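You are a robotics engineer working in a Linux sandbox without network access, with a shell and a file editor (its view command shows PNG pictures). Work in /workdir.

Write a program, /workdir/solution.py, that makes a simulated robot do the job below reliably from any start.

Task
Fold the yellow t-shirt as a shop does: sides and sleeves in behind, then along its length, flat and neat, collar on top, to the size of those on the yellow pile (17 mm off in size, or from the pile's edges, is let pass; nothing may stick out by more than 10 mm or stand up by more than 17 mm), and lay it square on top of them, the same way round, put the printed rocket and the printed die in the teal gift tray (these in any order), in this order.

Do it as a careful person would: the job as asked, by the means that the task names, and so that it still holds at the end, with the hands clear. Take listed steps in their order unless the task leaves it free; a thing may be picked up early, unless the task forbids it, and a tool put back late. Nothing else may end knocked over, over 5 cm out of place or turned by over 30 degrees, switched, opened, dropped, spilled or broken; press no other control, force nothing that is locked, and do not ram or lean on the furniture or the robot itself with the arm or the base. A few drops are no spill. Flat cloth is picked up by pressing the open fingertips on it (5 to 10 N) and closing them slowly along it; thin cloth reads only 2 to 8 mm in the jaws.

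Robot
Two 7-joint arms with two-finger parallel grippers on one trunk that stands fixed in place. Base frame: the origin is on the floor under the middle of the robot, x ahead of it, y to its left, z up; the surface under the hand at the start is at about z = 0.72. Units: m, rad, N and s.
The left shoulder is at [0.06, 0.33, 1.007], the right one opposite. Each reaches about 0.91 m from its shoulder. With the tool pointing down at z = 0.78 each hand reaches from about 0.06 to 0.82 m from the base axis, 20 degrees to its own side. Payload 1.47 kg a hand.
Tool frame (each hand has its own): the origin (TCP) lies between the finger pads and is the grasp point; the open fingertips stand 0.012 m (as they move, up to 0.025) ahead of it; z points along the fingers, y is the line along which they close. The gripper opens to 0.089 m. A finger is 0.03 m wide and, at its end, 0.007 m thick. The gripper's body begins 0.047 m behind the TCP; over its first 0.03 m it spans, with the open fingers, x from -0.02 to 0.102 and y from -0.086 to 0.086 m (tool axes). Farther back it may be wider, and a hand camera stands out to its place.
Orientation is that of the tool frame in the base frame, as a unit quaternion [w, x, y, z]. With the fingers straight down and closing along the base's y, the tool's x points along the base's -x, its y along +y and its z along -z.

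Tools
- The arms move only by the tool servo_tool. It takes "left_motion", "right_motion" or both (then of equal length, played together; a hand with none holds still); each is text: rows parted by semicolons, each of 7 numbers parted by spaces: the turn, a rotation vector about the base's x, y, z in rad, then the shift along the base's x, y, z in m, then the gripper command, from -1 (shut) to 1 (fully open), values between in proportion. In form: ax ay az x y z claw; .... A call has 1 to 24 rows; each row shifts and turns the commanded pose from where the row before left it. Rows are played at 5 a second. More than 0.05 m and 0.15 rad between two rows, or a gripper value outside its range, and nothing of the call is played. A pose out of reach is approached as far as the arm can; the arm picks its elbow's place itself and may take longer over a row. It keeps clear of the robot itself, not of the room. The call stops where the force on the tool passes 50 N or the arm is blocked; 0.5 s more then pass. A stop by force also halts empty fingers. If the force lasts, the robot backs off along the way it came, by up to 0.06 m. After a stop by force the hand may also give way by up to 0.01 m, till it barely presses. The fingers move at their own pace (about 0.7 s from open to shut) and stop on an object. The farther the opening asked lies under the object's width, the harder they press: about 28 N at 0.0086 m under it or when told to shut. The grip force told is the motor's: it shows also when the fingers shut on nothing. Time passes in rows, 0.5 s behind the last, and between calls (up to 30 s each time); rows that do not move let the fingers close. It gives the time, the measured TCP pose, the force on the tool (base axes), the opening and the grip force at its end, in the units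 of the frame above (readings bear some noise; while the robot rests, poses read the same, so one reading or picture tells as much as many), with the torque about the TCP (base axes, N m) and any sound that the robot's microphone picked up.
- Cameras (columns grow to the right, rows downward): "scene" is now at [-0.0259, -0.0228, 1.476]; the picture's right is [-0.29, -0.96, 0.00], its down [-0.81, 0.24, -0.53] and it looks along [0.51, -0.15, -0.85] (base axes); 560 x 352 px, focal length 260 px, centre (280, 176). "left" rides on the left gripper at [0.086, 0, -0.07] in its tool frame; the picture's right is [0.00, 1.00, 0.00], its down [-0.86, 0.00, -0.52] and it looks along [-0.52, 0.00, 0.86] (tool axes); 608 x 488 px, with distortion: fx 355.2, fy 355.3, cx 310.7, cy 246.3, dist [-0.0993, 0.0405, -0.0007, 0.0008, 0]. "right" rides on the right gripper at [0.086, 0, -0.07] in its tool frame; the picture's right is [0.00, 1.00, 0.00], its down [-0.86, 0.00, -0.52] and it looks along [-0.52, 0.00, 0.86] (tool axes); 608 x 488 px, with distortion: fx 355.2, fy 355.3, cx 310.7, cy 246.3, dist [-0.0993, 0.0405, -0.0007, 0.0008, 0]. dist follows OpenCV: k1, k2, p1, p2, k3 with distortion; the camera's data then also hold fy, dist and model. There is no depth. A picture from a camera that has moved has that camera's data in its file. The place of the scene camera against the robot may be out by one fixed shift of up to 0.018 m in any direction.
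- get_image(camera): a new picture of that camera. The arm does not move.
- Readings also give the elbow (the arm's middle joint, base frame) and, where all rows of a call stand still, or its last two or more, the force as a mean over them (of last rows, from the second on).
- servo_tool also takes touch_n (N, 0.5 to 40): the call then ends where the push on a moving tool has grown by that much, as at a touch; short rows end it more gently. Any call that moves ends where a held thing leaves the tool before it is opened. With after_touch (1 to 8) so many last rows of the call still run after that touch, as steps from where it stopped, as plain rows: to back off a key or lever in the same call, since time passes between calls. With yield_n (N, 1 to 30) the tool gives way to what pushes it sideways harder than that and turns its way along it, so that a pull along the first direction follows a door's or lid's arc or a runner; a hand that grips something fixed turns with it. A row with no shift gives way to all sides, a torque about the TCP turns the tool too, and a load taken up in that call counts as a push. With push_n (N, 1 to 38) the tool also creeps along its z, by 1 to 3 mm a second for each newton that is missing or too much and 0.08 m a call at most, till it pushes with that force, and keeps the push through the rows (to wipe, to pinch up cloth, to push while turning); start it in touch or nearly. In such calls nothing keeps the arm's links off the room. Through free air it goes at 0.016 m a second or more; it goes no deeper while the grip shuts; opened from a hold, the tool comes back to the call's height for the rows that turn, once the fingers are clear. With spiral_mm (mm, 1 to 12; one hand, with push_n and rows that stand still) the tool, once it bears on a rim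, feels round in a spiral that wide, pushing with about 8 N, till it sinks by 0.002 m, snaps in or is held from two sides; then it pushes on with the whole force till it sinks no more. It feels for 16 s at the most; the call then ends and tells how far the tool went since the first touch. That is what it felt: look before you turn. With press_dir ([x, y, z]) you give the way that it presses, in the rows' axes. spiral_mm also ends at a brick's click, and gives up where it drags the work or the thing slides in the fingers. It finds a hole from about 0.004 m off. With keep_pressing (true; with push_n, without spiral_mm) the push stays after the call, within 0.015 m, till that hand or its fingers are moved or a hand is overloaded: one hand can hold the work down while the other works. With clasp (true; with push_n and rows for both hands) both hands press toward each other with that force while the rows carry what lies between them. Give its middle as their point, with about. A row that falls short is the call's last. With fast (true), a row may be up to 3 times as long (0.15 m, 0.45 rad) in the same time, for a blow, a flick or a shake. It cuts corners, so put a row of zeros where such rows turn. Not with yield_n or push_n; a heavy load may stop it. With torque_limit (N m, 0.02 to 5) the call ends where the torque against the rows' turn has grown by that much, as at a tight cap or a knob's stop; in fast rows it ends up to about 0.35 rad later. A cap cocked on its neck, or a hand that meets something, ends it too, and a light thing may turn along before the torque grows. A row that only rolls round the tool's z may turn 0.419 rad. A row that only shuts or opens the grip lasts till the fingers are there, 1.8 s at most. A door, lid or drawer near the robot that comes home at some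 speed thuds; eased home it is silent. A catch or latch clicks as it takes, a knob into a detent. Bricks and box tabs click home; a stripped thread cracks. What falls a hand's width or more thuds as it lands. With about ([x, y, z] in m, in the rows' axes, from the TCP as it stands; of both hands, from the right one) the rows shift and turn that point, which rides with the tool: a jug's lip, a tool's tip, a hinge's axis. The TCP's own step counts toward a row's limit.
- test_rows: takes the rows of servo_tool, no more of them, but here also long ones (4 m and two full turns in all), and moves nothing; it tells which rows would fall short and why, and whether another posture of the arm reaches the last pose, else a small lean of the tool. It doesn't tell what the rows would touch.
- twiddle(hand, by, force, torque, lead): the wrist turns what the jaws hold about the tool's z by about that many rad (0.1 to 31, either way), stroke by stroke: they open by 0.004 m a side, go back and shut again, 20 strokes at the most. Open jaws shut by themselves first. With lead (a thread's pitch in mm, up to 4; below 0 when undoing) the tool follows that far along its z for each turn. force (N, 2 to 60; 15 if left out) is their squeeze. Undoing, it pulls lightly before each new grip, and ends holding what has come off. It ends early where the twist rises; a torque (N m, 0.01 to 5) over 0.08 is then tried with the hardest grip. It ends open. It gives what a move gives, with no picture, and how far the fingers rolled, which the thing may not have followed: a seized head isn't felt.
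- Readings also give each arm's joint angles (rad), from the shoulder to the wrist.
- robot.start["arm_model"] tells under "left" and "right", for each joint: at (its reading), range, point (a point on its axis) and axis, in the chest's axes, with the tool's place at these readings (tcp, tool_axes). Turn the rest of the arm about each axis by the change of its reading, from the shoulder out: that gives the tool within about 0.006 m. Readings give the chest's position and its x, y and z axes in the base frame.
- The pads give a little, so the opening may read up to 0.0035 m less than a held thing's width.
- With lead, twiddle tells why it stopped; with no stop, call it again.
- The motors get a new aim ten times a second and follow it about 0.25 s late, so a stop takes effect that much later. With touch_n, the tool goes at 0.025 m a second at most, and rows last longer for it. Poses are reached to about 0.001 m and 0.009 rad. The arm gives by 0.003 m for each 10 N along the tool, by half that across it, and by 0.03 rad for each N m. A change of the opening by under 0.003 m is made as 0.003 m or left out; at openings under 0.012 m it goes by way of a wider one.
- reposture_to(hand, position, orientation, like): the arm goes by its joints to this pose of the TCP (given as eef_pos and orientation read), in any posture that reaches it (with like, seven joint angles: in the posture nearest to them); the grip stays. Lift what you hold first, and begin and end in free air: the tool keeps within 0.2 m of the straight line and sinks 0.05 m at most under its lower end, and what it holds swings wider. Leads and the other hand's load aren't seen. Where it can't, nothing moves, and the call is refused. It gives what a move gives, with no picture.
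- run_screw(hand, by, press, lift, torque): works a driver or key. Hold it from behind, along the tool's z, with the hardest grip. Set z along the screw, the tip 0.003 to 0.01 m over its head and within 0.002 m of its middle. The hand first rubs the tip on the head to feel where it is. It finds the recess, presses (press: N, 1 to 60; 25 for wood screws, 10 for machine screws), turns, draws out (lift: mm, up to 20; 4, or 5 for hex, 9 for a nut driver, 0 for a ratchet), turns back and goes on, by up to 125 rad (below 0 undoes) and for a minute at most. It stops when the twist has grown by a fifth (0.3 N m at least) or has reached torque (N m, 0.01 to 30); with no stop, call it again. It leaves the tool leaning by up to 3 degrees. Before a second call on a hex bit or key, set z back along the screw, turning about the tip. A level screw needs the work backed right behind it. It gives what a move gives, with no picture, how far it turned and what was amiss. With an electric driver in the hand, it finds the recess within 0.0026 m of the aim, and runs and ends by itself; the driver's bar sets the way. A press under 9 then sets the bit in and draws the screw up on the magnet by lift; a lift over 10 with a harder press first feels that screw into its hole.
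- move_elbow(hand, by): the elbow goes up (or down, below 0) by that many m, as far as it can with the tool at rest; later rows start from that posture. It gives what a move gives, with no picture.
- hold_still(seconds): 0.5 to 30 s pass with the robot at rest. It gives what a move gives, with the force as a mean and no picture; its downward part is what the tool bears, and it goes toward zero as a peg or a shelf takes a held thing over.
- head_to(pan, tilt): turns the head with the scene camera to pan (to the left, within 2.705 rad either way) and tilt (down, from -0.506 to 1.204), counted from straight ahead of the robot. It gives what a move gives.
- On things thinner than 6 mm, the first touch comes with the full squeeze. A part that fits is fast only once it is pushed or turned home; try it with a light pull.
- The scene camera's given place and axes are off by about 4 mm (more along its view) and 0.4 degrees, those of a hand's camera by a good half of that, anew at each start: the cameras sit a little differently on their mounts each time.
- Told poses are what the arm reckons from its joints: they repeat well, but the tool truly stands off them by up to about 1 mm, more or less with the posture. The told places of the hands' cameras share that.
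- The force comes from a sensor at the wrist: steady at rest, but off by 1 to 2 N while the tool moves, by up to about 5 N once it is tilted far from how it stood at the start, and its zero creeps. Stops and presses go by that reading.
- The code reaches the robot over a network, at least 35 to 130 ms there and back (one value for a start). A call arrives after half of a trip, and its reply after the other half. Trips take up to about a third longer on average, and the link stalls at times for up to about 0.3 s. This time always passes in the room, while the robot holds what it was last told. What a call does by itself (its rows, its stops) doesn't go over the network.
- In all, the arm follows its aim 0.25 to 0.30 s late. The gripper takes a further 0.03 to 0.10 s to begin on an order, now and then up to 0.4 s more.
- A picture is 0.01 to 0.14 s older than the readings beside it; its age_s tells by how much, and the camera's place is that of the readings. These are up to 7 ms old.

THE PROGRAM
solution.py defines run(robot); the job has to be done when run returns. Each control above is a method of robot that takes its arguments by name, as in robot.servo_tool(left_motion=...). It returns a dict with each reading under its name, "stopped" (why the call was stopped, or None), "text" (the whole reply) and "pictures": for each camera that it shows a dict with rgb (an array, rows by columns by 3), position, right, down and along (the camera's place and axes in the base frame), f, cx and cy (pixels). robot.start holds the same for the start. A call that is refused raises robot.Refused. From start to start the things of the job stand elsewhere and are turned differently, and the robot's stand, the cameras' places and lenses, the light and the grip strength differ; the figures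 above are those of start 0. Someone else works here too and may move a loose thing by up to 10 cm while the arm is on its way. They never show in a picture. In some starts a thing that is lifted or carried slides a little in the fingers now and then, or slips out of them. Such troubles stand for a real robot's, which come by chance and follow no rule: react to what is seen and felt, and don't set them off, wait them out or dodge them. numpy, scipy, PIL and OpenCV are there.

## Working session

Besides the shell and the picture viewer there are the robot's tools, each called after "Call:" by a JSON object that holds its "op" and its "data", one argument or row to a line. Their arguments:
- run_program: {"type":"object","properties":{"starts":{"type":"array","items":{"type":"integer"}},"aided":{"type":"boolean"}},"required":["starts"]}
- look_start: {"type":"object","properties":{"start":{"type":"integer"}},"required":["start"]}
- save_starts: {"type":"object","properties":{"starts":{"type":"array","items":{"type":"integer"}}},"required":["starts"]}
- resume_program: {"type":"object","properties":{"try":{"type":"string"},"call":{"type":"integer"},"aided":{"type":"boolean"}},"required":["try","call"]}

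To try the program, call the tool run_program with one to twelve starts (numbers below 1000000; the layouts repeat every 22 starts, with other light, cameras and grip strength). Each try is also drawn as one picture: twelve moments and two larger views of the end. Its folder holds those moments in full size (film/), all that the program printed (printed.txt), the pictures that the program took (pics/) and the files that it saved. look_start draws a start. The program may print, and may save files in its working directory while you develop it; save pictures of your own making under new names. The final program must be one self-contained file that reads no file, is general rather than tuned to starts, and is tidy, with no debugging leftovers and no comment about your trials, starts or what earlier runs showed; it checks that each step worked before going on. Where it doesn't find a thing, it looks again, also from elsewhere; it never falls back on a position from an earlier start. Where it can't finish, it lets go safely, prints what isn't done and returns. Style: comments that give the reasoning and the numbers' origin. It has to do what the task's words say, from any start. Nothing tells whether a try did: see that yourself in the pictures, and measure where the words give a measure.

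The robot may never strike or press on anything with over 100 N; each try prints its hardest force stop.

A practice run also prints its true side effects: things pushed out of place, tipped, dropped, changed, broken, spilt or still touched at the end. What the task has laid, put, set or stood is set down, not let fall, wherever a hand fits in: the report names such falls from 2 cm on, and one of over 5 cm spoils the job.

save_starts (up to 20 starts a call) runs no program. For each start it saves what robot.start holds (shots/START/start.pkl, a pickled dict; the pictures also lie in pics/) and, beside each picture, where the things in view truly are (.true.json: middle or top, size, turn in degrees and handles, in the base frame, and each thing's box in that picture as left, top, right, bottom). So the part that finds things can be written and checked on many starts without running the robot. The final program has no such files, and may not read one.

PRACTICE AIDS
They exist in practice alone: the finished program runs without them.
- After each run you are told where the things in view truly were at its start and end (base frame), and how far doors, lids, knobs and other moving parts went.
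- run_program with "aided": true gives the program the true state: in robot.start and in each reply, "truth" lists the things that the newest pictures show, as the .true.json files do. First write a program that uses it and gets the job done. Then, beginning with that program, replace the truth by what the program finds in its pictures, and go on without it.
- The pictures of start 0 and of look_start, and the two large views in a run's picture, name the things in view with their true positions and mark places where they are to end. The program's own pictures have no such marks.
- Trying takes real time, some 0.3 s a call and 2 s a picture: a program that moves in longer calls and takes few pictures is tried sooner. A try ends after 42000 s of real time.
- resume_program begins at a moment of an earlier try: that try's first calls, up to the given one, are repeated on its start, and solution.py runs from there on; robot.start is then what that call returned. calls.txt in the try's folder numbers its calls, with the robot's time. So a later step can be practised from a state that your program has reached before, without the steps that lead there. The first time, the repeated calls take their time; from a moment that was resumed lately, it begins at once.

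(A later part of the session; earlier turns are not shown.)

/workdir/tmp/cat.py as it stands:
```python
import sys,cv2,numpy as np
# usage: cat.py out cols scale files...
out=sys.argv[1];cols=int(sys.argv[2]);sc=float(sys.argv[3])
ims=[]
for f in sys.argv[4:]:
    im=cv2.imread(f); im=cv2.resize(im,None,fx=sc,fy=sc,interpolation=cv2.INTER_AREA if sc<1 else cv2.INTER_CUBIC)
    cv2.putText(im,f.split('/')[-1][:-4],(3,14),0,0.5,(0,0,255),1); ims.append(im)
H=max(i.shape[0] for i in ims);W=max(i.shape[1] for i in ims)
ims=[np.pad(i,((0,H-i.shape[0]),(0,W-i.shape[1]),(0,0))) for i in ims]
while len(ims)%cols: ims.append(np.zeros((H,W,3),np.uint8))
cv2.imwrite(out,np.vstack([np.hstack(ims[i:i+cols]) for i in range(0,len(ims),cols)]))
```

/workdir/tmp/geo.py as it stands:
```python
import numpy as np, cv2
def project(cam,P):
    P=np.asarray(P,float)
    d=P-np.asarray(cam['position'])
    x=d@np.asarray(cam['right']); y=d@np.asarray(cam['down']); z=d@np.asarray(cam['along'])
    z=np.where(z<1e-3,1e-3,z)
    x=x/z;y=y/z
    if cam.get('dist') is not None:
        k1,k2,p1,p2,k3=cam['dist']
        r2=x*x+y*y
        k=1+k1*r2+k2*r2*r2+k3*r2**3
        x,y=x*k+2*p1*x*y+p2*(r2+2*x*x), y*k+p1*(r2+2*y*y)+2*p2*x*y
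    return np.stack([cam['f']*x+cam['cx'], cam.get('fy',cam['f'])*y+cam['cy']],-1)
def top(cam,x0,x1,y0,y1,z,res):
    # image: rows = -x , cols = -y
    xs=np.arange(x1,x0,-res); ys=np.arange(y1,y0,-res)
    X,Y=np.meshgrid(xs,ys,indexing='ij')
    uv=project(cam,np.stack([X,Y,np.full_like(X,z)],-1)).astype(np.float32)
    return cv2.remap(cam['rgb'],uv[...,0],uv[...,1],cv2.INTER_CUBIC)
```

Call:
{"op": "run_program", "data": {
  "starts": [0,1,2,4,15,17],
  "aided": true
}}

```text
start 0: the program ran to its end; ended at 15 s after 3 calls; force stops 0; side effects: none; picture: runs/005_start0/film.png
truly, at the start (base frame, m): yellow t-shirt middle [0.594, -0.193, 0.722], its own corners (two of the hem, then the upper outer ends) [[0.35, -0.046, 0.722], [0.377, -0.377, 0.722], [0.728, -0.436, 0.723], [0.689, 0.067, 0.723]], the middle of its top edge [0.796, -0.177, 0.722], 100% lying open; printed rocket middle [0.399, 0.188, 0.751], turned -85.0 degrees; teal gift tray top [0.536, 0.112, 0.724], turned -99.0 degrees; printed die middle [0.361, 0.057, 0.734], turned -140.0 degrees; teal gift tray middle [0.536, 0.112, 0.735], turned -99.0 degrees
truly, at the end (base frame, m): yellow t-shirt middle [0.594, -0.193, 0.722], its own corners (two of the hem, then the upper outer ends) [[0.35, -0.046, 0.722], [0.377, -0.377, 0.722], [0.728, -0.436, 0.723], [0.689, 0.067, 0.723]], the middle of its top edge [0.796, -0.177, 0.722], 100% lying open; printed rocket middle [0.399, 0.188, 0.751], turned -85.0 degrees; teal gift tray top [0.536, 0.112, 0.724], turned -99.0 degrees; printed die middle [0.361, 0.057, 0.734], turned -140.0 degrees; teal gift tray middle [0.536, 0.112, 0.735], turned -99.0 degrees; folded yellow t-shirt middle [0.497, -0.616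, 0.751], turned -88.0 degrees; folded yellow t-shirt middle [0.507, -0.612, 0.73], turned -91.0 degrees
T0 1798456956.9249606
{'name': 'folded yellow t-shirt', 'centre': [0.497, -0.616, 0.751], 'size': [0.189, 0.229, 0.021], 'yaw': -88.0, 'tilt': 0, 'foot_top_z': [0.741, 0.762]}
{'name': 'folded yellow t-shirt', 'centre': [0.507, -0.612, 0.73], 'size': [0.189, 0.229, 0.021], 'yaw': -91.0, 'tilt': 0, 'foot_top_z': [0.718, 0.742]}
T1 1798456993.7861063 36.861146211624146

start 1: the program ran to its end; ended at 14 s after 3 calls; force stops 0; side effects: none; picture: runs/005_start1/film.png
truly, at the start (base frame, m): yellow t-shirt middle [0.563, -0.206, 0.722], its own corners (two of the hem, then the upper outer ends) [[0.33, -0.041, 0.722], [0.333, -0.374, 0.722], [0.68, -0.457, 0.723], [0.676, 0.047, 0.723]], the middle of its top edge [0.766, -0.204, 0.722], 100% lying open; printed rocket middle [0.331, 0.102, 0.751], turned -175.0 degrees; teal gift tray top [0.494, 0.213, 0.724], turned -99.0 degrees; printed die middle [0.455, 0.04, 0.734], turned -179.0 degrees; teal gift tray middle [0.494, 0.213, 0.735], turned -99.0 degrees
truly, at the end (base frame, m): yellow t-shirt middle [0.563, -0.206, 0.722], its own corners (two of the hem, then the upper outer ends) [[0.33, -0.041, 0.722], [0.333, -0.374, 0.722], [0.68, -0.457, 0.723], [0.676, 0.047, 0.723]], the middle of its top edge [0.766, -0.204, 0.722], 100% lying open; printed rocket middle [0.331, 0.102, 0.751], turned -175.0 degrees; teal gift tray top [0.494, 0.213, 0.724], turned -99.0 degrees; printed die middle [0.455, 0.04, 0.734], turned -179.0 degrees; teal gift tray middle [0.494, 0.213, 0.735], turned -99.0 degrees; folded yellow t-shirt middle [0.513, -0.597, 0.751], turned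 -93.0 degrees; folded yellow t-shirt middle [0.523, -0.597, 0.73], turned -96.0 degrees
T0 1798456955.7525985
{'name': 'folded yellow t-shirt', 'centre': [0.513, -0.597, 0.751], 'size': [0.189, 0.229, 0.021], 'yaw': -93.0, 'tilt': 0, 'foot_top_z': [0.741, 0.762]}
{'name': 'folded yellow t-shirt', 'centre': [0.523, -0.597, 0.73], 'size': [0.189, 0.229, 0.021], 'yaw': -96.0, 'tilt': 0, 'foot_top_z': [0.718, 0.742]}
T1 1798456990.5153108 34.762712717056274

start 2: the program ran to its end; ended at 15 s after 3 calls; force stops 0; side effects: none; picture: runs/005_start2/film.png
truly, at the start (base frame, m): yellow t-shirt middle [0.59, 0.104, 0.722], its own corners (two of the hem, then the upper outer ends) [[0.821, -0.063, 0.722], [0.822, 0.27, 0.722], [0.476, 0.356, 0.723], [0.475, -0.148, 0.723]], the middle of its top edge [0.387, 0.104, 0.722], 100% lying open; printed rocket middle [0.675, -0.381, 0.751], turned -133.0 degrees; teal gift tray top [0.494, -0.249, 0.724], turned 72.0 degrees; printed die middle [0.7, -0.171, 0.734], turned 22.0 degrees; teal gift tray middle [0.494, -0.249, 0.735], turned 72.0 degrees
truly, at the end (base frame, m): yellow t-shirt middle [0.59, 0.104, 0.722], its own corners (two of the hem, then the upper outer ends) [[0.821, -0.063, 0.722], [0.822, 0.27, 0.722], [0.476, 0.356, 0.723], [0.475, -0.148, 0.723]], the middle of its top edge [0.387, 0.104, 0.722], 100% lying open; printed rocket middle [0.675, -0.381, 0.751], turned -133.0 degrees; teal gift tray top [0.494, -0.249, 0.724], turned 72.0 degrees; printed die middle [0.7, -0.171, 0.734], turned 22.0 degrees; teal gift tray middle [0.494, -0.249, 0.735], turned 72.0 degrees; wax rag middle [0.5, 0.92, 0.903], its own corners [[0.435, 0.986, 0.901], [0.434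, 0.98, 0.903], [0.438, 0.981, 0.904], [0.441, 0.984, 0.906]], 27% lying open; folded yellow t-shirt middle [0.712, 0.476, 0.751], turned 118.0 degrees; folded yellow t-shirt middle [0.705, 0.472, 0.73], turned 116.0 degrees
T0 1798456957.7482238
{'name': 'folded yellow t-shirt', 'centre': [0.712, 0.476, 0.751], 'size': [0.189, 0.229, 0.021], 'yaw': 118.0, 'tilt': 0, 'foot_top_z': [0.741, 0.762]}
{'name': 'folded yellow t-shirt', 'centre': [0.705, 0.472, 0.73], 'size': [0.189, 0.229, 0.021], 'yaw': 116.0, 'tilt': 0, 'foot_top_z': [0.718, 0.742]}
T1 1798456996.7392812 38.99105787277222

start 4: the program ran to its end; ended at 15 s after 3 calls; force stops 0; side effects: none; picture: runs/005_start4/film.png
truly, at the start (base frame, m): yellow t-shirt middle [0.607, 0.274, 0.722], its own corners (two of the hem, then the upper outer ends) [[0.848, 0.121, 0.722], [0.828, 0.454, 0.722], [0.477, 0.518, 0.723], [0.508, 0.015, 0.723]], the middle of its top edge [0.404, 0.261, 0.722], 100% lying open; printed rocket middle [0.648, -0.04, 0.751], turned 0.0 degrees; teal gift tray top [0.53, -0.119, 0.724], turned 11.0 degrees; printed die middle [0.669, 0.046, 0.734], turned -153.0 degrees; teal gift tray middle [0.53, -0.119, 0.735], turned 11.0 degrees
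truly, at the end (base frame, m): yellow t-shirt middle [0.607, 0.274, 0.722], its own corners (two of the hem, then the upper outer ends) [[0.848, 0.121, 0.722], [0.828, 0.454, 0.722], [0.477, 0.518, 0.723], [0.508, 0.015, 0.723]], the middle of its top edge [0.404, 0.261, 0.722], 100% lying open; printed rocket middle [0.648, -0.04, 0.751], turned 0.0 degrees; teal gift tray top [0.53, -0.119, 0.724], turned 11.0 degrees; printed die middle [0.669, 0.046, 0.734], turned -153.0 degrees; teal gift tray middle [0.53, -0.119, 0.735], turned 11.0 degrees; folded yellow t-shirt middle [0.601, 0.702, 0.751], turned 102.0 degrees; folded yellow t-shirt middle [0.591, 0.689, 0.73], turned 99.0 degrees
T0 1798456960.5975223
{'name': 'folded yellow t-shirt', 'centre': [0.601, 0.702, 0.751], 'size': [0.189, 0.229, 0.021], 'yaw': 102.0, 'tilt': 0, 'foot_top_z': [0.741, 0.762]}
{'name': 'folded yellow t-shirt', 'centre': [0.591, 0.689, 0.73], 'size': [0.189, 0.229, 0.021], 'yaw': 99.0, 'tilt': 0, 'foot_top_z': [0.718, 0.742]}
T1 1798456997.9641771 37.366655111312866

start 15: the program ran to its end; ended at 14 s after 3 calls; force stops 0; side effects: none; picture: runs/005_start15/film.png
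truly, at the start (base frame, m): yellow t-shirt middle [0.561, -0.203, 0.722], its own corners (two of the hem, then the upper outer ends) [[0.328, -0.038, 0.722], [0.331, -0.371, 0.722], [0.678, -0.454, 0.723], [0.674, 0.05, 0.723]], the middle of its top edge [0.764, -0.201, 0.722], 100% lying open; printed rocket middle [0.349, 0.229, 0.751], turned -115.0 degrees; teal gift tray top [0.654, 0.193, 0.724], turned -121.0 degrees; printed die middle [0.375, 0.08, 0.734], turned 12.0 degrees; teal gift tray middle [0.654, 0.193, 0.735], turned -121.0 degrees
truly, at the end (base frame, m): yellow t-shirt middle [0.561, -0.203, 0.722], its own corners (two of the hem, then the upper outer ends) [[0.328, -0.038, 0.722], [0.331, -0.371, 0.722], [0.678, -0.454, 0.723], [0.674, 0.05, 0.723]], the middle of its top edge [0.764, -0.201, 0.722], 100% lying open; printed rocket middle [0.349, 0.229, 0.751], turned -115.0 degrees; teal gift tray top [0.654, 0.193, 0.724], turned -121.0 degrees; printed die middle [0.375, 0.08, 0.734], turned 12.0 degrees; teal gift tray middle [0.654, 0.193, 0.735], turned -121.0 degrees; folded yellow t-shirt middle [0.533, -0.604, 0.751], turned -64.0 degrees; folded yellow t-shirt middle [0.54, -0.598, 0.73], turned -67.0 degrees
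T0 1798456957.5236104
{'name': 'folded yellow t-shirt', 'centre': [0.533, -0.604, 0.751], 'size': [0.189, 0.229, 0.021], 'yaw': -64.0, 'tilt': 0, 'foot_top_z': [0.741, 0.762]}
{'name': 'folded yellow t-shirt', 'centre': [0.54, -0.598, 0.73], 'size': [0.189, 0.229, 0.021], 'yaw': -67.0, 'tilt': 0, 'foot_top_z': [0.718, 0.742]}
T1 1798456992.1471362 34.62352633476257

start 17: the program ran to its end; ended at 14 s after 3 calls; force stops 0; side effects: none; picture: runs/005_start17/film.png
truly, at the start (base frame, m): yellow t-shirt middle [0.628, 0.298, 0.722], its own corners (two of the hem, then the upper outer ends) [[0.869, 0.146, 0.722], [0.849, 0.478, 0.722], [0.498, 0.542, 0.723], [0.529, 0.039, 0.723]], the middle of its top edge [0.425, 0.285, 0.722], 100% lying open; printed rocket middle [0.67, -0.054, 0.751], turned -35.0 degrees; teal gift tray top [0.445, -0.041, 0.724], turned 78.0 degrees; printed die middle [0.714, 0.015, 0.734], turned 31.0 degrees; teal gift tray middle [0.445, -0.041, 0.735], turned 78.0 degrees
truly, at the end (base frame, m): yellow t-shirt middle [0.628, 0.298, 0.722], its own corners (two of the hem, then the upper outer ends) [[0.869, 0.146, 0.722], [0.849, 0.478, 0.722], [0.498, 0.542, 0.723], [0.529, 0.039, 0.723]], the middle of its top edge [0.425, 0.285, 0.722], 100% lying open; printed rocket middle [0.67, -0.054, 0.751], turned -35.0 degrees; teal gift tray top [0.445, -0.041, 0.724], turned 78.0 degrees; printed die middle [0.714, 0.015, 0.734], turned 31.0 degrees; teal gift tray middle [0.445, -0.041, 0.735], turned 78.0 degrees; folded yellow t-shirt middle [0.566, 0.684, 0.751], turned 94.0 degrees; folded yellow t-shirt middle [0.554, 0.677, 0.73], turned 91.0 degrees
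T0 1798456954.322898
{'name': 'folded yellow t-shirt', 'centre': [0.566, 0.684, 0.751], 'size': [0.189, 0.229, 0.021], 'yaw': 94.0, 'tilt': 0, 'foot_top_z': [0.741, 0.762]}
{'name': 'folded yellow t-shirt', 'centre': [0.554, 0.677, 0.73], 'size': [0.189, 0.229, 0.021], 'yaw': 91.0, 'tilt': 0, 'foot_top_z': [0.718, 0.742]}
T1 1798456990.496977 36.17407965660095
```

```bash
cd /workdir
cat > tmp/outl.py <<'E'
import pickle, numpy as np, cv2, json,sys
sys.path.insert(0,'tmp')
from geo import *
def load(p):
    c=json.load(open(p+'.json')); c['rgb']=cv2.imread(p+'.png')[:,:,::-1].copy(); return c
c=load('runs/004_start0/pics/010_right')
d=pickle.load(open('shots/0/start.pkl','rb'))
hm=np.array([0.3635,-0.2115]); nk=np.array([0.796,-0.177]); v=(nk-hm)/np.linalg.norm(nk-hm); u=np.array([v[1],-v[0]])
res=0.0005
us=np.arange(-0.28,0.28,res); vs=np.arange(0.48,-0.03,-res)
V,U=np.meshgrid(vs,us,indexing='ij')
P=np.concatenate([hm+U[...,None]*u+V[...,None]*v,np.full(U.shape+(1,),0.723)],-1)
out=[]
for cam in (c,d['pictures']['right']):
    uv=project(cam,P).astype(np.float32)
    im=cv2.remap(cam['rgb'],uv[...,0],uv[...,1],cv2.INTER_CUBIC)
    hsv=cv2.cvtColor(im,cv2.COLOR_RGB2HSV)
    m=((hsv[...,0]>12)&(hsv[...,0]<32)&(hsv[...,1]>110)).astype(np.uint8)
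    cs,_=cv2.findContours(m,cv2.RETR_EXTERNAL,cv2.CHAIN_APPROX_NONE)
    k=max(cs,key=cv2.contourArea); a=cv2.approxPolyDP(k,4,True)[:,0]
    print([(round(float(us[x]),4),round(float(vs[y]),4)) for x,y in a])
    out.append(im[:,:,::-1].copy())
im=np.vstack([out[0][:560],out[1][560:]])
for x in np.arange(-0.25,0.26,0.05): cv2.line(im,(int((x+0.28)/res),0),(int((x+0.28)/res),2000),(255,255,255),1)
for y in np.arange(0,0.46,0.05): cv2.line(im,(0,int((0.48-y)/res)),(2000,int((0.48-y)/res)),(255,255,255),1)
cv2.imwrite('tmp/a.png',im)
E
python3 tmp/outl.py
```

```text
[(-0.2585, 0.333), (-0.2575, 0.327), (-0.206, 0.245), (-0.1995, 0.2445), (-0.17, 0.2575), (-0.1675, 0.256), (-0.1665, 0.1255), (-0.0085, 0.1155), (0.1645, 0.099), (0.166, 0.256), (0.168, 0.2575), (0.1955, 0.246), (0.2045, 0.246), (0.2575, 0.33), (0.254, 0.3375), (0.244, 0.3455), (0.1805, 0.3825), (0.1455, 0.4), (0.073, 0.428), (0.0535, 0.443), (0.0385, 0.434), (0.0045, 0.428), (-0.023, 0.4295), (-0.04, 0.434), (-0.0555, 0.443), (-0.0735, 0.4285), (-0.135, 0.405), (-0.18, 0.3835), (-0.245, 0.346)]
[(-0.254, 0.3355), (-0.257, 0.3305), (-0.2555, 0.324), (-0.2045, 0.2435), (-0.1945, 0.2445), (-0.1705, 0.255), (-0.167, 0.2525), (-0.166, -0.0035), (0.164, -0.003), (0.164, 0.2495), (0.1675, 0.2545), (0.198, 0.244), (0.2055, 0.2485), (0.2555, 0.3265), (0.2485, 0.341), (0.23, 0.3235), (0.2055, 0.326), (0.203, 0.333), (0.197, 0.3375), (0.198, 0.374), (0.1945, 0.369), (0.1455, 0.3965), (0.066, 0.427), (0.053, 0.4395), (0.0405, 0.4315), (0.0265, 0.4275), (-0.0035, 0.4245), (-0.042, 0.431), (-0.0535, 0.4395), (-0.0675, 0.4275), (-0.174, 0.383)]
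```

View /workdir/tmp/a.png

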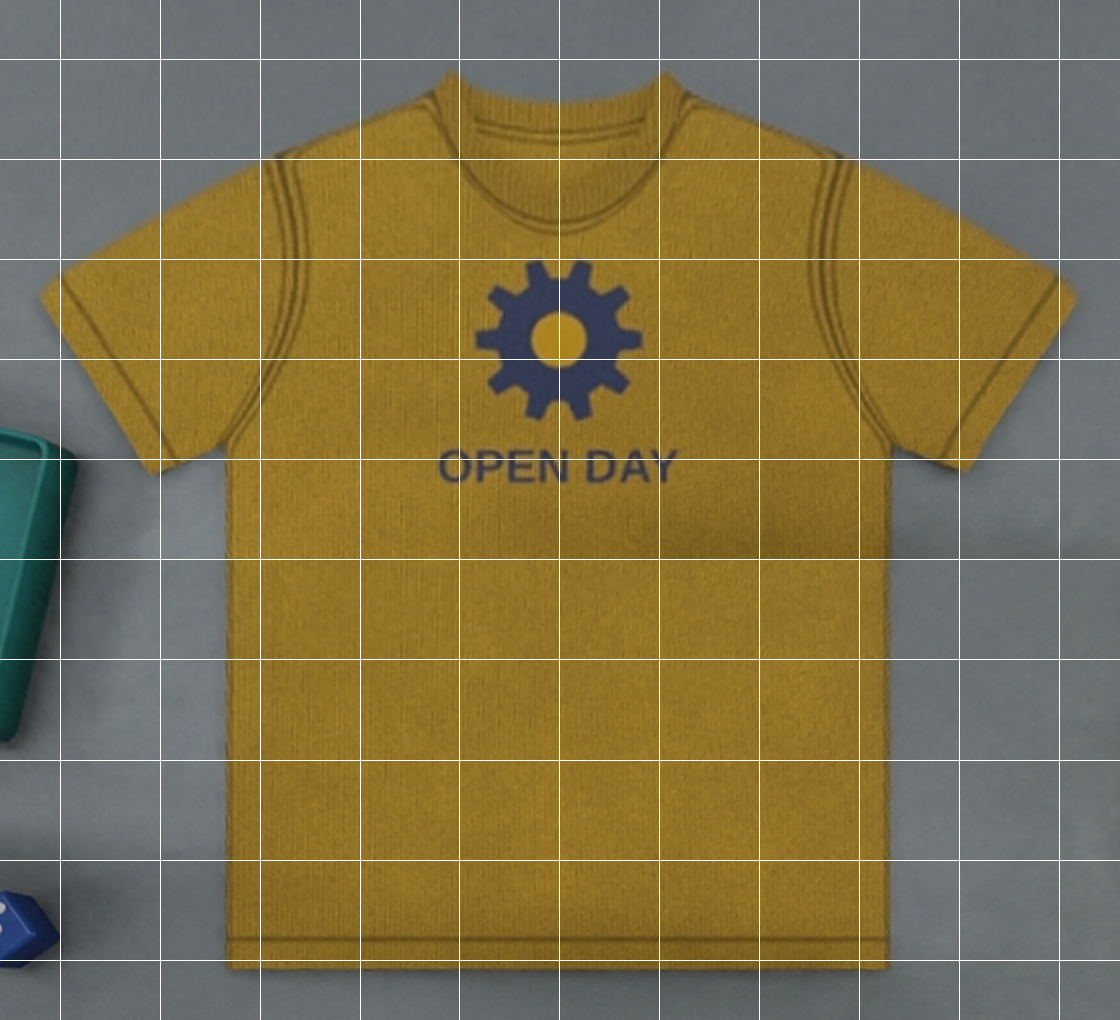

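```bash
cd /workdir
cat > lib1.py <<'E'
import numpy as np, cv2, time, os, json
from scipy.spatial.transform import Rotation as Rot
np.set_printoptions(precision=3,suppress=True,linewidth=150)
PI=np.pi
DOWN=Rot.from_quat([0,1,0,0]); TIP=0.024; ZT=0.72; OPEN=0.089
HANDS=('left','right')
SH={'left':np.array([0.06,0.33]),'right':np.array([0.06,-0.33])}
START=int(os.getcwd().split('start')[-1].split('_')[0]) if 'start' in os.getcwd() else 0
def A(*v): return np.array(v,float)
def unit(a): return A(np.cos(a),np.sin(a))
def azim(v): return float(np.arctan2(v[1],v[0]))
def wrap(a): return (a+PI)%(2*PI)-PI
# pose: x y h(tip above table) yaw leanx leany gap
def pose(xy,h,yaw,lean=(0,0),gap=0.0): return A(xy[0],xy[1],h,yaw,lean[0],lean[1],gap)
def rot_of(q): return Rot.from_rotvec([q[5],-q[4],0])*Rot.from_rotvec([0,0,q[3]])*DOWN
def tcp_of(q): return A(q[0],q[1],q[2]+ZT)-TIP*rot_of(q).apply([0,0,1])
def yaw_for(h,xy,camaz):
    """unwrapped yaw that puts the camera toward azimuth camaz"""
    az=azim(np.asarray(xy)[:2]-SH[h]); mid=az+(PI-0.45)*(1 if h=='left' else -1)
    return mid+wrap(camaz-PI-mid)
def up(q,dh=0,gap=None,dxy=(0,0),h=None,lean=None,yaw=None):
    q=q.copy(); q[2]+=dh; q[:2]+=dxy
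    if h is not None: q[2]=h
    if gap is not None: q[6]=gap
    if lean is not None: q[4:6]=lean
    if yaw is not None: q[3]=yaw
    return q
class Bot:
    def __init__(s,robot):
        s.r=robot; s.last=robot.start; s.q={}; s.t0=time.time(); s.log=open('log.txt','w')
        for h in HANDS:
            o=s.last[h+'_opening']; s.q[h]=A(0,0,0,0,0,0,OPEN if o>0.08 else (0 if o<0.012 else o)); s.sync(h)
    def meas(s,h):
        w,x,y,z=s.last[h+'_orientation']; R=Rot.from_quat([x,y,z,w]); zz=R.apply([0,0,1])
        p=np.array(s.last[h+'_eef_pos'])+TIP*zz
        n=np.hypot(zz[0],zz[1]); lean=zz[:2]/max(n,1e-9)*np.arctan2(n,-zz[2])
        yaw=(Rot.from_rotvec([lean[1],-lean[0],0]).inv()*R*DOWN.inv()).as_rotvec()[2]
        return A(p[0],p[1],p[2]-ZT,s.q[h][3]+wrap(yaw-s.q[h][3]),*lean,s.q[h][6])
    def sync(s,h,press=False):
        s.q[h]=s.meas(h)
        if press: s.q[h][2]-=0.0005*max(0,s.last[h+'_contact_force'][2])
    def say(s,*a): print(*a,file=s.log,flush=True)
    def rep(s,tag=''):
        L=s.last
        s.say(tag,'t=%.1f real=%.0f'%(L['t'],time.time()-s.t0),L['stopped'] or '',*[f"\n    {h[0]} q={s.meas(h)[:6]} err={(s.meas(h)-s.q[h])[:3]*1000} F={L[h+'_contact_force']} o={L[h+'_opening']} g={L[h+'_grasp_force']} j7={L[h+'_joint angles'][6]}" for h in HANDS])
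    def go(s,step=0.045,n=1,kw={},tag=None,**tg):
        tg={h:(v if isinstance(v,list) else [v]) for h,v in tg.items()}
        cur={h:s.q[h] for h in tg}; ways={h:[s.q[h]] for h in tg}
        K=len(next(iter(tg.values())))
        for k in range(K):
            st=step[k] if isinstance(step,list) else step
            m=n[k] if isinstance(n,list) else n
            for h in tg:
                d=tg[h][k]-cur[h]
                m=max(m,int(np.ceil(np.linalg.norm(tcp_of(tg[h][k])-tcp_of(cur[h]))/st-1e-6)),int(np.ceil(np.linalg.norm(d[3:6])/0.14)))
            for h in tg:
                ways[h]+=[cur[h]+(tg[h][k]-cur[h])*i/m for i in range(1,m+1)]; cur[h]=tg[h][k]
        rows={h:[' '.join('%.5f'%v for v in [*(rot_of(b)*rot_of(a).inv()).as_rotvec(),*(tcp_of(b)-tcp_of(a)),np.clip(b[6]/OPEN*2-1,-1,1)]) for a,b in zip(w,w[1:])] for h,w in ways.items()}
        N=len(next(iter(rows.values())))
        for i in range(0,N,24):
            s.last=s.r.servo_tool(**{h+'_motion':'; '.join(r[i:i+24]) for h,r in rows.items()},**kw)
            for h in tg: s.q[h]=ways[h][min(N,i+24)]
            if s.last['stopped']:
                s.say('STOP',s.last['stopped'])
                for h in tg: s.sync(h,True)
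                break
        if 'push_n' in kw:
            for h in tg: s.sync(h,True)
        if tag: s.rep(tag)
        return s.last
    def pic(s,c,name=None):
        r=s.r.get_image(camera=c); p=r['pictures'][c]
        if 'truth' in r:
            s.truth={t['name']:t for t in r['truth']}
            t=s.truth.get('yellow t-shirt')
            if t and name: s.say('TRUTH',name,{k:t.get(k) for k in('own_corners','neck','top_z','lies_open')})
        if name:
            cv2.imwrite(f'{name}.png',p['rgb'][:,:,::-1]); json.dump({k:(np.asarray(v).tolist()) for k,v in p.items() if k!='rgb'},open(name+'.json','w'))
        return p
    def pinch(s,rows=5,force=7,shift=None,tag='pinch',**tg):
        """tg: hand=pose with the open gap, just over the cloth; shift: hand->xy move while closing"""
        s.go(kw=dict(push_n=force),n=[2,rows,2],tag=tag,**{h:[up(s.q[h]),up(s.q[h],gap=0,dxy=(shift or {}).get(h,(0.001,0))),up(s.q[h],gap=0,dxy=A(*(shift or {}).get(h,(0.001,0)))+A(0.0002,0))] for h in tg})
E
cat > tmp/main.py <<'E'
def run(robot):
    k=START//22
    V=[dict(),dict(gap=0.03),dict(gap=0.06),dict(rows=2),dict(rel=0.0),dict(rel=0.35),dict(rel=0.9,hrel=0.035),dict(step=0.025),
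       dict(edge=0.008),dict(edge=-0.02,g2=0.03),dict(g2=0.03,rel2=0.0),dict(g2=0.06,rel2=0.8,hrel2=0.04)][k]
    p=dict(gap=0.045,rows=5,rel=0.6,hrel=0.015,step=0.045,edge=-0.008,g2=0.045,rel2=0.55,hrel2=0.018); p.update(V)
    b=Bot(robot); b.say(p)
    sh=[t for t in robot.start['truth'] if t['name']=='yellow t-shirt'][0]
    c=np.array(sh['own_corners'])[:,:2]; hem=(c[0]+c[1])/2; v=np.array(sh['neck'][:2])-hem; v/=np.linalg.norm(v)
    u=A(-v[1],v[0])
    O,P='left','right'
    W=0.088
    po=hem+W*u+0.018*v; pp=hem+W*u+0.398*v
    qo=pose(po,0.008,yaw_for(O,po,azim(v)),gap=p['gap']); qp=pose(pp,0.008,yaw_for(P,pp,azim(-v)),gap=p['gap'])
    b.go(left=[up(qo,h=0.2),qo],right=[up(qp,h=0.2),qp],tag='hover')
    b.pinch(rows=p['rows'],left=1,right=1)
    def pair(mid,ang,h,lean,gap=0):
        d=unit(ang)*0.19; a=ang-azim(v)
        return (pose(mid-d,h,qo[3]+a,lean,gap),pose(mid+d,h,qp[3]+a,lean,gap))
    mid=(po+pp)/2
    xf=0.30; yh=0.012; ym=yh-0.208
    def go2(ws,**k): return b.go(left=[w[0] for w in ws],right=[w[1] for w in ws],**k)
    go2([pair(mid,azim(v),0.05,(0,0)),pair(mid+A(0.03,-0.08),-0.6,0.36,(0.25,-0.1))],step=p['step'],tag='up')
    b.pic('scene','s1')
    go2([pair(A(xf+0.40,ym),-PI/2,0.35,(0.65,0))],step=p['step'],tag='turned')
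    b.pic('scene','s2')
    go2([pair(A(xf+0.03,ym),-PI/2,0.04,(p['rel'],0)),pair(A(xf,ym),-PI/2,p['hrel'],(p['rel'],0))],step=p['step'],tag='laid')
    b.pic('left','l3');b.pic('right','r3')
    go2([pair(A(xf,ym),-PI/2,p['hrel']+0.005,(p['rel'],0),0.025),pair(A(xf-0.04,ym),-PI/2,0.06,(p['rel'],0),0.025)],n=[3,2],step=0.02,tag='released')
    def look(name):
        b.go(left=pose((0.35,0.15),0.2,PI/2,(0,0),OPEN),right=pose((0.42,-0.2),0.33,-PI,(0.4,0),OPEN),tag='look')
        b.pic('right',name)
    look('v1')
    c=np.array(b.truth['yellow t-shirt']['own_corners'])[:,:2]
    hc=max(c[:2],key=lambda q:q[0]); sl=max(c[2:],key=lambda q:q[0])
    # fold line 2
    x2=hc[0]-(0.166-W)
    g=p['g2']
    # outer finger's inner face 'edge' beyond the cloth's edge
    po=A(hc[0]+p['edge']-g/2,hc[1]-0.02); pp=A(sl[0]-0.005+p['edge']-g/2,sl[1]+0.02)
    qo=pose(po,0.008,yaw_for(O,po,-PI/2),gap=g); qp=pose(pp,0.008,yaw_for(P,pp,PI/2),gap=g)
    b.go(left=[up(qo,h=0.12),qo],right=[up(qp,h=0.12),qp],tag='hover2')
    b.pinch(rows=p['rows'],shift={h:(-g/2,0) for h in HANDS},left=1,right=1)
    b.pic('left','l4');b.pic('right','r4')
    ws={}
    for h,q in((O,qo),(P,qp)):
        r=q[0]-g/2-x2
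        ws[h]=[pose((x2+r*np.cos(a)*(1 if a<2 else 0.97),q[1]),0.004+p['hrel2']*a/PI+0.75*r*np.sin(a),q[3],(p['rel2']*a/PI,0)) for a in np.linspace(0,PI,9)[1:]]
    b.go(step=p['step'],tag='fold2',**ws)
    b.pic('left','l5');b.pic('right','r5')
    b.go(n=[3,2],step=0.02,tag='rel2',**{h:[up(b.q[h],0.004,gap=0.025),up(b.q[h],0.04,gap=0.025,dxy=(-0.04,0))] for h in HANDS})
    look('v2')
    b.go(right=pose((0.40,-0.2),0.12,-PI,(-0.2,0),OPEN))
    b.pic('right','v2b')
E
cat lib1.py tmp/main.py > solution.py
```

```text
(no output)
```

Call:
{"op": "run_program", "data": {
  "starts": [18,40,62,84,106,128,150,172,194,216,238,260],
  "aided": true
}}

```text
start 18: the program ran to its end; ended at 47 s after 26 calls; force stops 0; side effects: none; picture: runs/006_start18/film.png
truly, at the start (base frame, m): yellow t-shirt middle [0.496, -0.15, 0.722], its own corners (two of the hem, then the upper outer ends) [[0.265, 0.017, 0.722], [0.265, -0.316, 0.722], [0.611, -0.402, 0.723], [0.611, 0.103, 0.723]], the middle of its top edge [0.699, -0.15, 0.722], 100% lying open; printed rocket middle [0.262, 0.197, 0.751], turned 175.0 degrees; teal gift tray top [0.453, 0.156, 0.724], turned -103.0 degrees; printed die middle [0.341, 0.052, 0.734], turned -80.0 degrees; teal gift tray middle [0.453, 0.156, 0.735], turned -103.0 degrees
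truly, at the end (base frame, m): yellow t-shirt middle [0.496, -0.15, 0.722], its own corners (two of the hem, then the upper outer ends) [[0.265, 0.017, 0.722], [0.265, -0.316, 0.722], [0.611, -0.402, 0.723], [0.611, 0.103, 0.723]], the middle of its top edge [0.699, -0.15, 0.722], 100% lying open; printed rocket middle [0.262, 0.197, 0.751], turned 175.0 degrees; teal gift tray top [0.453, 0.156, 0.724], turned -103.0 degrees; printed die middle [0.341, 0.052, 0.734], turned -80.0 degrees; teal gift tray middle [0.453, 0.156, 0.735], turned -103.0 degrees; folded yellow t-shirt middle [0.472, -0.544, 0.751], turned -87.0 degrees; folded yellow t-shirt middle [0.482, -0.538, 0.73], turned -90.0 degrees

start 40: the program ran to its end; ended at 47 s after 26 calls; force stops 0; side effects: none; picture: runs/006_start40/film.png
truly, at the start (base frame, m): yellow t-shirt middle [0.496, -0.15, 0.722], its own corners (two of the hem, then the upper outer ends) [[0.265, 0.017, 0.722], [0.265, -0.316, 0.722], [0.611, -0.402, 0.723], [0.611, 0.103, 0.723]], the middle of its top edge [0.699, -0.15, 0.722], 100% lying open; printed rocket middle [0.262, 0.197, 0.751], turned 175.0 degrees; teal gift tray top [0.453, 0.156, 0.724], turned -103.0 degrees; printed die middle [0.341, 0.052, 0.734], turned -80.0 degrees; teal gift tray middle [0.453, 0.156, 0.735], turned -103.0 degrees
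truly, at the end (base frame, m): yellow t-shirt middle [0.496, -0.15, 0.722], its own corners (two of the hem, then the upper outer ends) [[0.265, 0.017, 0.722], [0.265, -0.316, 0.722], [0.611, -0.402, 0.723], [0.611, 0.103, 0.723]], the middle of its top edge [0.699, -0.15, 0.722], 100% lying open; printed rocket middle [0.262, 0.197, 0.751], turned 175.0 degrees; teal gift tray top [0.453, 0.156, 0.724], turned -103.0 degrees; printed die middle [0.341, 0.052, 0.734], turned -80.0 degrees; teal gift tray middle [0.453, 0.156, 0.735], turned -103.0 degrees; folded yellow t-shirt middle [0.472, -0.544, 0.751], turned -87.0 degrees; folded yellow t-shirt middle [0.482, -0.538, 0.73], turned -90.0 degrees

start 62: the program ran to its end; ended at 48 s after 25 calls; force stops 1, the hardest at 50 N; side effects: none; picture: runs/006_start62/film.png
truly, at the start (base frame, m): yellow t-shirt middle [0.496, -0.15, 0.722], its own corners (two of the hem, then the upper outer ends) [[0.265, 0.017, 0.722], [0.265, -0.316, 0.722], [0.611, -0.402, 0.723], [0.611, 0.103, 0.723]], the middle of its top edge [0.699, -0.15, 0.722], 100% lying open; printed rocket middle [0.262, 0.197, 0.751], turned 175.0 degrees; teal gift tray top [0.453, 0.156, 0.724], turned -103.0 degrees; printed die middle [0.341, 0.052, 0.734], turned -80.0 degrees; teal gift tray middle [0.453, 0.156, 0.735], turned -103.0 degrees
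truly, at the end (base frame, m): yellow t-shirt middle [0.441, -0.226, 0.725], its own corners (two of the hem, then the upper outer ends) [[0.39, -0.001, 0.728], [0.56, 0.005, 0.722], [0.653, -0.328, 0.723], [0.483, -0.334, 0.727]], the middle of its top edge [0.415, -0.427, 0.722], 77% lying open; printed rocket middle [0.262, 0.197, 0.751], turned 175.0 degrees; teal gift tray top [0.453, 0.156, 0.724], turned -103.0 degrees; printed die middle [0.341, 0.052, 0.734], turned -80.0 degrees; teal gift tray middle [0.453, 0.156, 0.735], turned -103.0 degrees; folded yellow t-shirt middle [0.5, -0.546, 0.73], turned -92.0 degrees; folded yellow t-shirt middle [0.497, -0.566, 0.751], turned -90.0 degrees

start 84: the program ran to its end; ended at 48 s after 25 calls; force stops 0; side effects: none; picture: runs/006_start84/film.png
truly, at the start (base frame, m): yellow t-shirt middle [0.496, -0.15, 0.722], its own corners (two of the hem, then the upper outer ends) [[0.265, 0.017, 0.722], [0.265, -0.316, 0.722], [0.611, -0.402, 0.723], [0.611, 0.102, 0.723]], the middle of its top edge [0.699, -0.15, 0.722], 100% lying open; printed rocket middle [0.262, 0.197, 0.751], turned 175.0 degrees; teal gift tray top [0.453, 0.156, 0.724], turned -103.0 degrees; printed die middle [0.341, 0.052, 0.734], turned -80.0 degrees; teal gift tray middle [0.453, 0.156, 0.735], turned -103.0 degrees
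truly, at the end (base frame, m): yellow t-shirt middle [0.44, -0.212, 0.724], its own corners (two of the hem, then the upper outer ends) [[0.386, 0.016, 0.742], [0.558, 0.016, 0.722], [0.654, -0.327, 0.723], [0.48, -0.326, 0.731]], the middle of its top edge [0.403, -0.411, 0.722], 75% lying open; printed rocket middle [0.262, 0.197, 0.751], turned 175.0 degrees; teal gift tray top [0.453, 0.156, 0.724], turned -103.0 degrees; printed die middle [0.341, 0.052, 0.734], turned -80.0 degrees; teal gift tray middle [0.453, 0.156, 0.735], turned -103.0 degrees; folded yellow t-shirt middle [0.471, -0.544, 0.751], turned -87.0 degrees; folded yellow t-shirt middle [0.482, -0.538, 0.73], turned -90.0 degrees

start 106: the program ran to its end; ended at 52 s after 25 calls; force stops 0; side effects: none; picture: runs/006_start106/film.png
truly, at the start (base frame, m): yellow t-shirt middle [0.496, -0.15, 0.722], its own corners (two of the hem, then the upper outer ends) [[0.265, 0.017, 0.722], [0.265, -0.316, 0.722], [0.611, -0.402, 0.723], [0.611, 0.102, 0.723]], the middle of its top edge [0.699, -0.15, 0.722], 100% lying open; printed rocket middle [0.262, 0.197, 0.751], turned 175.0 degrees; teal gift tray top [0.453, 0.156, 0.724], turned -103.0 degrees; printed die middle [0.341, 0.052, 0.734], turned -80.0 degrees; teal gift tray middle [0.453, 0.156, 0.735], turned -103.0 degrees
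truly, at the end (base frame, m): yellow t-shirt middle [0.365, -0.217, 0.728], its own corners (two of the hem, then the upper outer ends) [[0.358, 0.011, 0.728], [0.418, 0.004, 0.746], [0.349, -0.322, 0.745], [0.432, -0.329, 0.739]], the middle of its top edge [0.369, -0.416, 0.722], 46% lying open; printed rocket middle [0.262, 0.197, 0.751], turned 175.0 degrees; teal gift tray top [0.453, 0.156, 0.724], turned -103.0 degrees; printed die middle [0.341, 0.052, 0.734], turned -80.0 degrees; teal gift tray middle [0.453, 0.156, 0.735], turned -103.0 degrees; folded yellow t-shirt middle [0.471, -0.544, 0.751], turned -87.0 degrees; folded yellow t-shirt middle [0.482, -0.538, 0.73], turned -90.0 degrees

start 128: the program ran to its end; ended at 48 s after 26 calls; force stops 0; side effects: none; picture: runs/006_start128/film.png
truly, at the start (base frame, m): yellow t-shirt middle [0.496, -0.15, 0.722], its own corners (two of the hem, then the upper outer ends) [[0.265, 0.017, 0.722], [0.265, -0.316, 0.722], [0.611, -0.402, 0.723], [0.611, 0.103, 0.723]], the middle of its top edge [0.699, -0.15, 0.722], 100% lying open; printed rocket middle [0.262, 0.197, 0.751], turned 175.0 degrees; teal gift tray top [0.453, 0.156, 0.724], turned -103.0 degrees; printed die middle [0.341, 0.052, 0.734], turned -80.0 degrees; teal gift tray middle [0.453, 0.156, 0.735], turned -103.0 degrees
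truly, at the end (base frame, m): yellow t-shirt middle [0.496, -0.15, 0.722], its own corners (two of the hem, then the upper outer ends) [[0.265, 0.017, 0.722], [0.265, -0.316, 0.722], [0.611, -0.402, 0.722], [0.611, 0.103, 0.723]], the middle of its top edge [0.699, -0.15, 0.722], 100% lying open; printed rocket middle [0.262, 0.197, 0.751], turned 175.0 degrees; teal gift tray top [0.453, 0.156, 0.724], turned -103.0 degrees; printed die middle [0.341, 0.052, 0.734], turned -80.0 degrees; teal gift tray middle [0.453, 0.156, 0.735], turned -103.0 degrees; folded yellow t-shirt middle [0.472, -0.544, 0.751], turned -87.0 degrees; folded yellow t-shirt middle [0.482, -0.538, 0.73], turned -90.0 degrees

start 150: the program ran to its end; ended at 47 s after 25 calls; force stops 0; side effects: none; picture: runs/006_start150/film.png
truly, at the start (base frame, m): yellow t-shirt middle [0.496, -0.15, 0.722], its own corners (two of the hem, then the upper outer ends) [[0.265, 0.017, 0.722], [0.265, -0.316, 0.722], [0.611, -0.402, 0.723], [0.611, 0.102, 0.723]], the middle of its top edge [0.699, -0.15, 0.722], 100% lying open; printed rocket middle [0.262, 0.197, 0.751], turned 175.0 degrees; teal gift tray top [0.453, 0.156, 0.724], turned -103.0 degrees; printed die middle [0.341, 0.052, 0.734], turned -80.0 degrees; teal gift tray middle [0.453, 0.156, 0.735], turned -103.0 degrees
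truly, at the end (base frame, m): yellow t-shirt middle [0.464, -0.236, 0.728], its own corners (two of the hem, then the upper outer ends) [[0.412, -0.02, 0.726], [0.549, 0.003, 0.722], [0.669, -0.328, 0.722], [0.498, -0.346, 0.726]], the middle of its top edge [0.429, -0.427, 0.722], 63% lying open; printed rocket middle [0.262, 0.197, 0.751], turned 175.0 degrees; teal gift tray top [0.453, 0.156, 0.724], turned -103.0 degrees; printed die middle [0.341, 0.052, 0.734], turned -80.0 degrees; teal gift tray middle [0.453, 0.156, 0.735], turned -103.0 degrees; folded yellow t-shirt middle [0.471, -0.544, 0.751], turned -87.0 degrees

start 172: the program ran to its end; ended at 51 s after 25 calls; force stops 1, the hardest at 50 N; side effects: none; picture: runs/006_start172/film.png
truly, at the start (base frame, m): yellow t-shirt middle [0.496, -0.15, 0.722], its own corners (two of the hem, then the upper outer ends) [[0.265, 0.017, 0.722], [0.265, -0.316, 0.722], [0.611, -0.402, 0.723], [0.611, 0.103, 0.723]], the middle of its top edge [0.699, -0.15, 0.722], 100% lying open; printed rocket middle [0.262, 0.197, 0.751], turned 175.0 degrees; teal gift tray top [0.453, 0.156, 0.724], turned -103.0 degrees; printed die middle [0.341, 0.052, 0.734], turned -80.0 degrees; teal gift tray middle [0.453, 0.156, 0.735], turned -103.0 degrees
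truly, at the end (base frame, m): yellow t-shirt middle [0.444, -0.227, 0.724], its own corners (two of the hem, then the upper outer ends) [[0.395, -0.001, 0.733], [0.567, 0.004, 0.722], [0.659, -0.33, 0.723], [0.487, -0.338, 0.728]], the middle of its top edge [0.417, -0.428, 0.722], 76% lying open; printed rocket middle [0.262, 0.197, 0.751], turned 175.0 degrees; teal gift tray top [0.453, 0.156, 0.724], turned -103.0 degrees; printed die middle [0.341, 0.052, 0.734], turned -80.0 degrees; teal gift tray middle [0.453, 0.156, 0.735], turned -103.0 degrees; folded yellow t-shirt middle [0.517, -0.546, 0.73], turned -92.0 degrees; folded yellow t-shirt middle [0.525, -0.567, 0.751], turned -85.0 degrees

start 194: the program ran to its end; ended at 50 s after 25 calls; force stops 0; side effects: none; picture: runs/006_start194/film.png
truly, at the start (base frame, m): yellow t-shirt middle [0.496, -0.15, 0.722], its own corners (two of the hem, then the upper outer ends) [[0.265, 0.017, 0.722], [0.265, -0.316, 0.722], [0.611, -0.402, 0.723], [0.611, 0.102, 0.723]], the middle of its top edge [0.699, -0.15, 0.722], 100% lying open; printed rocket middle [0.262, 0.197, 0.751], turned 175.0 degrees; teal gift tray top [0.453, 0.156, 0.724], turned -103.0 degrees; printed die middle [0.341, 0.052, 0.734], turned -80.0 degrees; teal gift tray middle [0.453, 0.156, 0.735], turned -103.0 degrees
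truly, at the end (base frame, m): yellow t-shirt middle [0.441, -0.229, 0.724], its own corners (two of the hem, then the upper outer ends) [[0.389, -0.002, 0.728], [0.56, 0.003, 0.722], [0.654, -0.329, 0.722], [0.485, -0.341, 0.727]], the middle of its top edge [0.416, -0.43, 0.722], 76% lying open; printed rocket middle [0.262, 0.197, 0.751], turned 175.0 degrees; teal gift tray top [0.453, 0.156, 0.724], turned -103.0 degrees; printed die middle [0.341, 0.052, 0.734], turned -80.0 degrees; teal gift tray middle [0.453, 0.156, 0.735], turned -103.0 degrees; folded yellow t-shirt middle [0.471, -0.544, 0.751], turned -87.0 degrees; folded yellow t-shirt middle [0.482, -0.538, 0.73], turned -90.0 degrees

start 216: the program ran to its end; ended at 49 s after 25 calls; force stops 1, the hardest at 50 N; side effects: none; picture: runs/006_start216/film.png
truly, at the start (base frame, m): yellow t-shirt middle [0.496, -0.15, 0.722], its own corners (two of the hem, then the upper outer ends) [[0.265, 0.017, 0.722], [0.265, -0.316, 0.722], [0.611, -0.402, 0.723], [0.611, 0.103, 0.723]], the middle of its top edge [0.699, -0.15, 0.722], 100% lying open; printed rocket middle [0.262, 0.197, 0.751], turned 175.0 degrees; teal gift tray top [0.453, 0.156, 0.724], turned -103.0 degrees; printed die middle [0.341, 0.052, 0.734], turned -80.0 degrees; teal gift tray middle [0.453, 0.156, 0.735], turned -103.0 degrees; folded yellow t-shirt middle [0.472, -0.544, 0.751], turned -87.0 degrees; folded yellow t-shirt middle [0.482, -0.538, 0.73], turned -90.0 degrees
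truly, at the end (base frame, m): yellow t-shirt middle [0.441, -0.219, 0.725], its own corners (two of the hem, then the upper outer ends) [[0.398, 0.005, 0.727], [0.558, 0.012, 0.722], [0.654, -0.328, 0.724], [0.479, -0.333, 0.728]], the middle of its top edge [0.405, -0.419, 0.722], 75% lying open; printed rocket middle [0.262, 0.197, 0.751], turned 175.0 degrees; teal gift tray top [0.453, 0.156, 0.724], turned -103.0 degrees; printed die middle [0.341, 0.052, 0.734], turned -80.0 degrees; teal gift tray middle [0.453, 0.156, 0.735], turned -103.0 degrees; folded yellow t-shirt middle [0.515, -0.548, 0.73], turned -91.0 degrees; folded yellow t-shirt middle [0.51, -0.564, 0.751], turned -88.0 degrees

start 238: the program ran to its end; ended at 49 s after 25 calls; force stops 0; side effects: none; picture: runs/006_start238/film.png
truly, at the start (base frame, m): yellow t-shirt middle [0.496, -0.15, 0.722], its own corners (two of the hem, then the upper outer ends) [[0.265, 0.017, 0.722], [0.265, -0.316, 0.722], [0.611, -0.402, 0.723], [0.611, 0.102, 0.723]], the middle of its top edge [0.699, -0.15, 0.722], 100% lying open; printed rocket middle [0.262, 0.197, 0.751], turned 175.0 degrees; teal gift tray top [0.453, 0.156, 0.724], turned -103.0 degrees; printed die middle [0.341, 0.052, 0.734], turned -80.0 degrees; teal gift tray middle [0.453, 0.156, 0.735], turned -103.0 degrees
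truly, at the end (base frame, m): yellow t-shirt middle [0.444, -0.218, 0.725], its own corners (two of the hem, then the upper outer ends) [[0.397, 0.008, 0.728], [0.559, 0.014, 0.722], [0.661, -0.324, 0.724], [0.483, -0.332, 0.727]], the middle of its top edge [0.413, -0.418, 0.722], 75% lying open; printed rocket middle [0.262, 0.197, 0.751], turned 175.0 degrees; teal gift tray top [0.453, 0.156, 0.724], turned -103.0 degrees; printed die middle [0.341, 0.052, 0.734], turned -80.0 degrees; teal gift tray middle [0.453, 0.156, 0.735], turned -103.0 degrees; folded yellow t-shirt middle [0.471, -0.544, 0.751], turned -87.0 degrees; folded yellow t-shirt middle [0.482, -0.538, 0.73], turned -90.0 degrees

start 260: the program ran to its end; ended at 49 s after 26 calls; force stops 0; side effects: none; picture: runs/006_start260/film.png
truly, at the start (base frame, m): yellow t-shirt middle [0.496, -0.15, 0.722], its own corners (two of the hem, then the upper outer ends) [[0.265, 0.017, 0.722], [0.265, -0.316, 0.722], [0.611, -0.402, 0.723], [0.611, 0.103, 0.723]], the middle of its top edge [0.699, -0.15, 0.722], 100% lying open; printed rocket middle [0.262, 0.197, 0.751], turned 175.0 degrees; teal gift tray top [0.453, 0.156, 0.724], turned -103.0 degrees; printed die middle [0.341, 0.052, 0.734], turned -80.0 degrees; teal gift tray middle [0.453, 0.156, 0.735], turned -103.0 degrees
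truly, at the end (base frame, m): yellow t-shirt middle [0.496, -0.15, 0.722], its own corners (two of the hem, then the upper outer ends) [[0.265, 0.017, 0.722], [0.265, -0.316, 0.722], [0.611, -0.402, 0.723], [0.611, 0.103, 0.723]], the middle of its top edge [0.699, -0.15, 0.722], 100% lying open; printed rocket middle [0.262, 0.197, 0.751], turned 175.0 degrees; teal gift tray top [0.453, 0.156, 0.724], turned -103.0 degrees; printed die middle [0.341, 0.052, 0.734], turned -80.0 degrees; teal gift tray middle [0.453, 0.156, 0.735], turned -103.0 degrees
```

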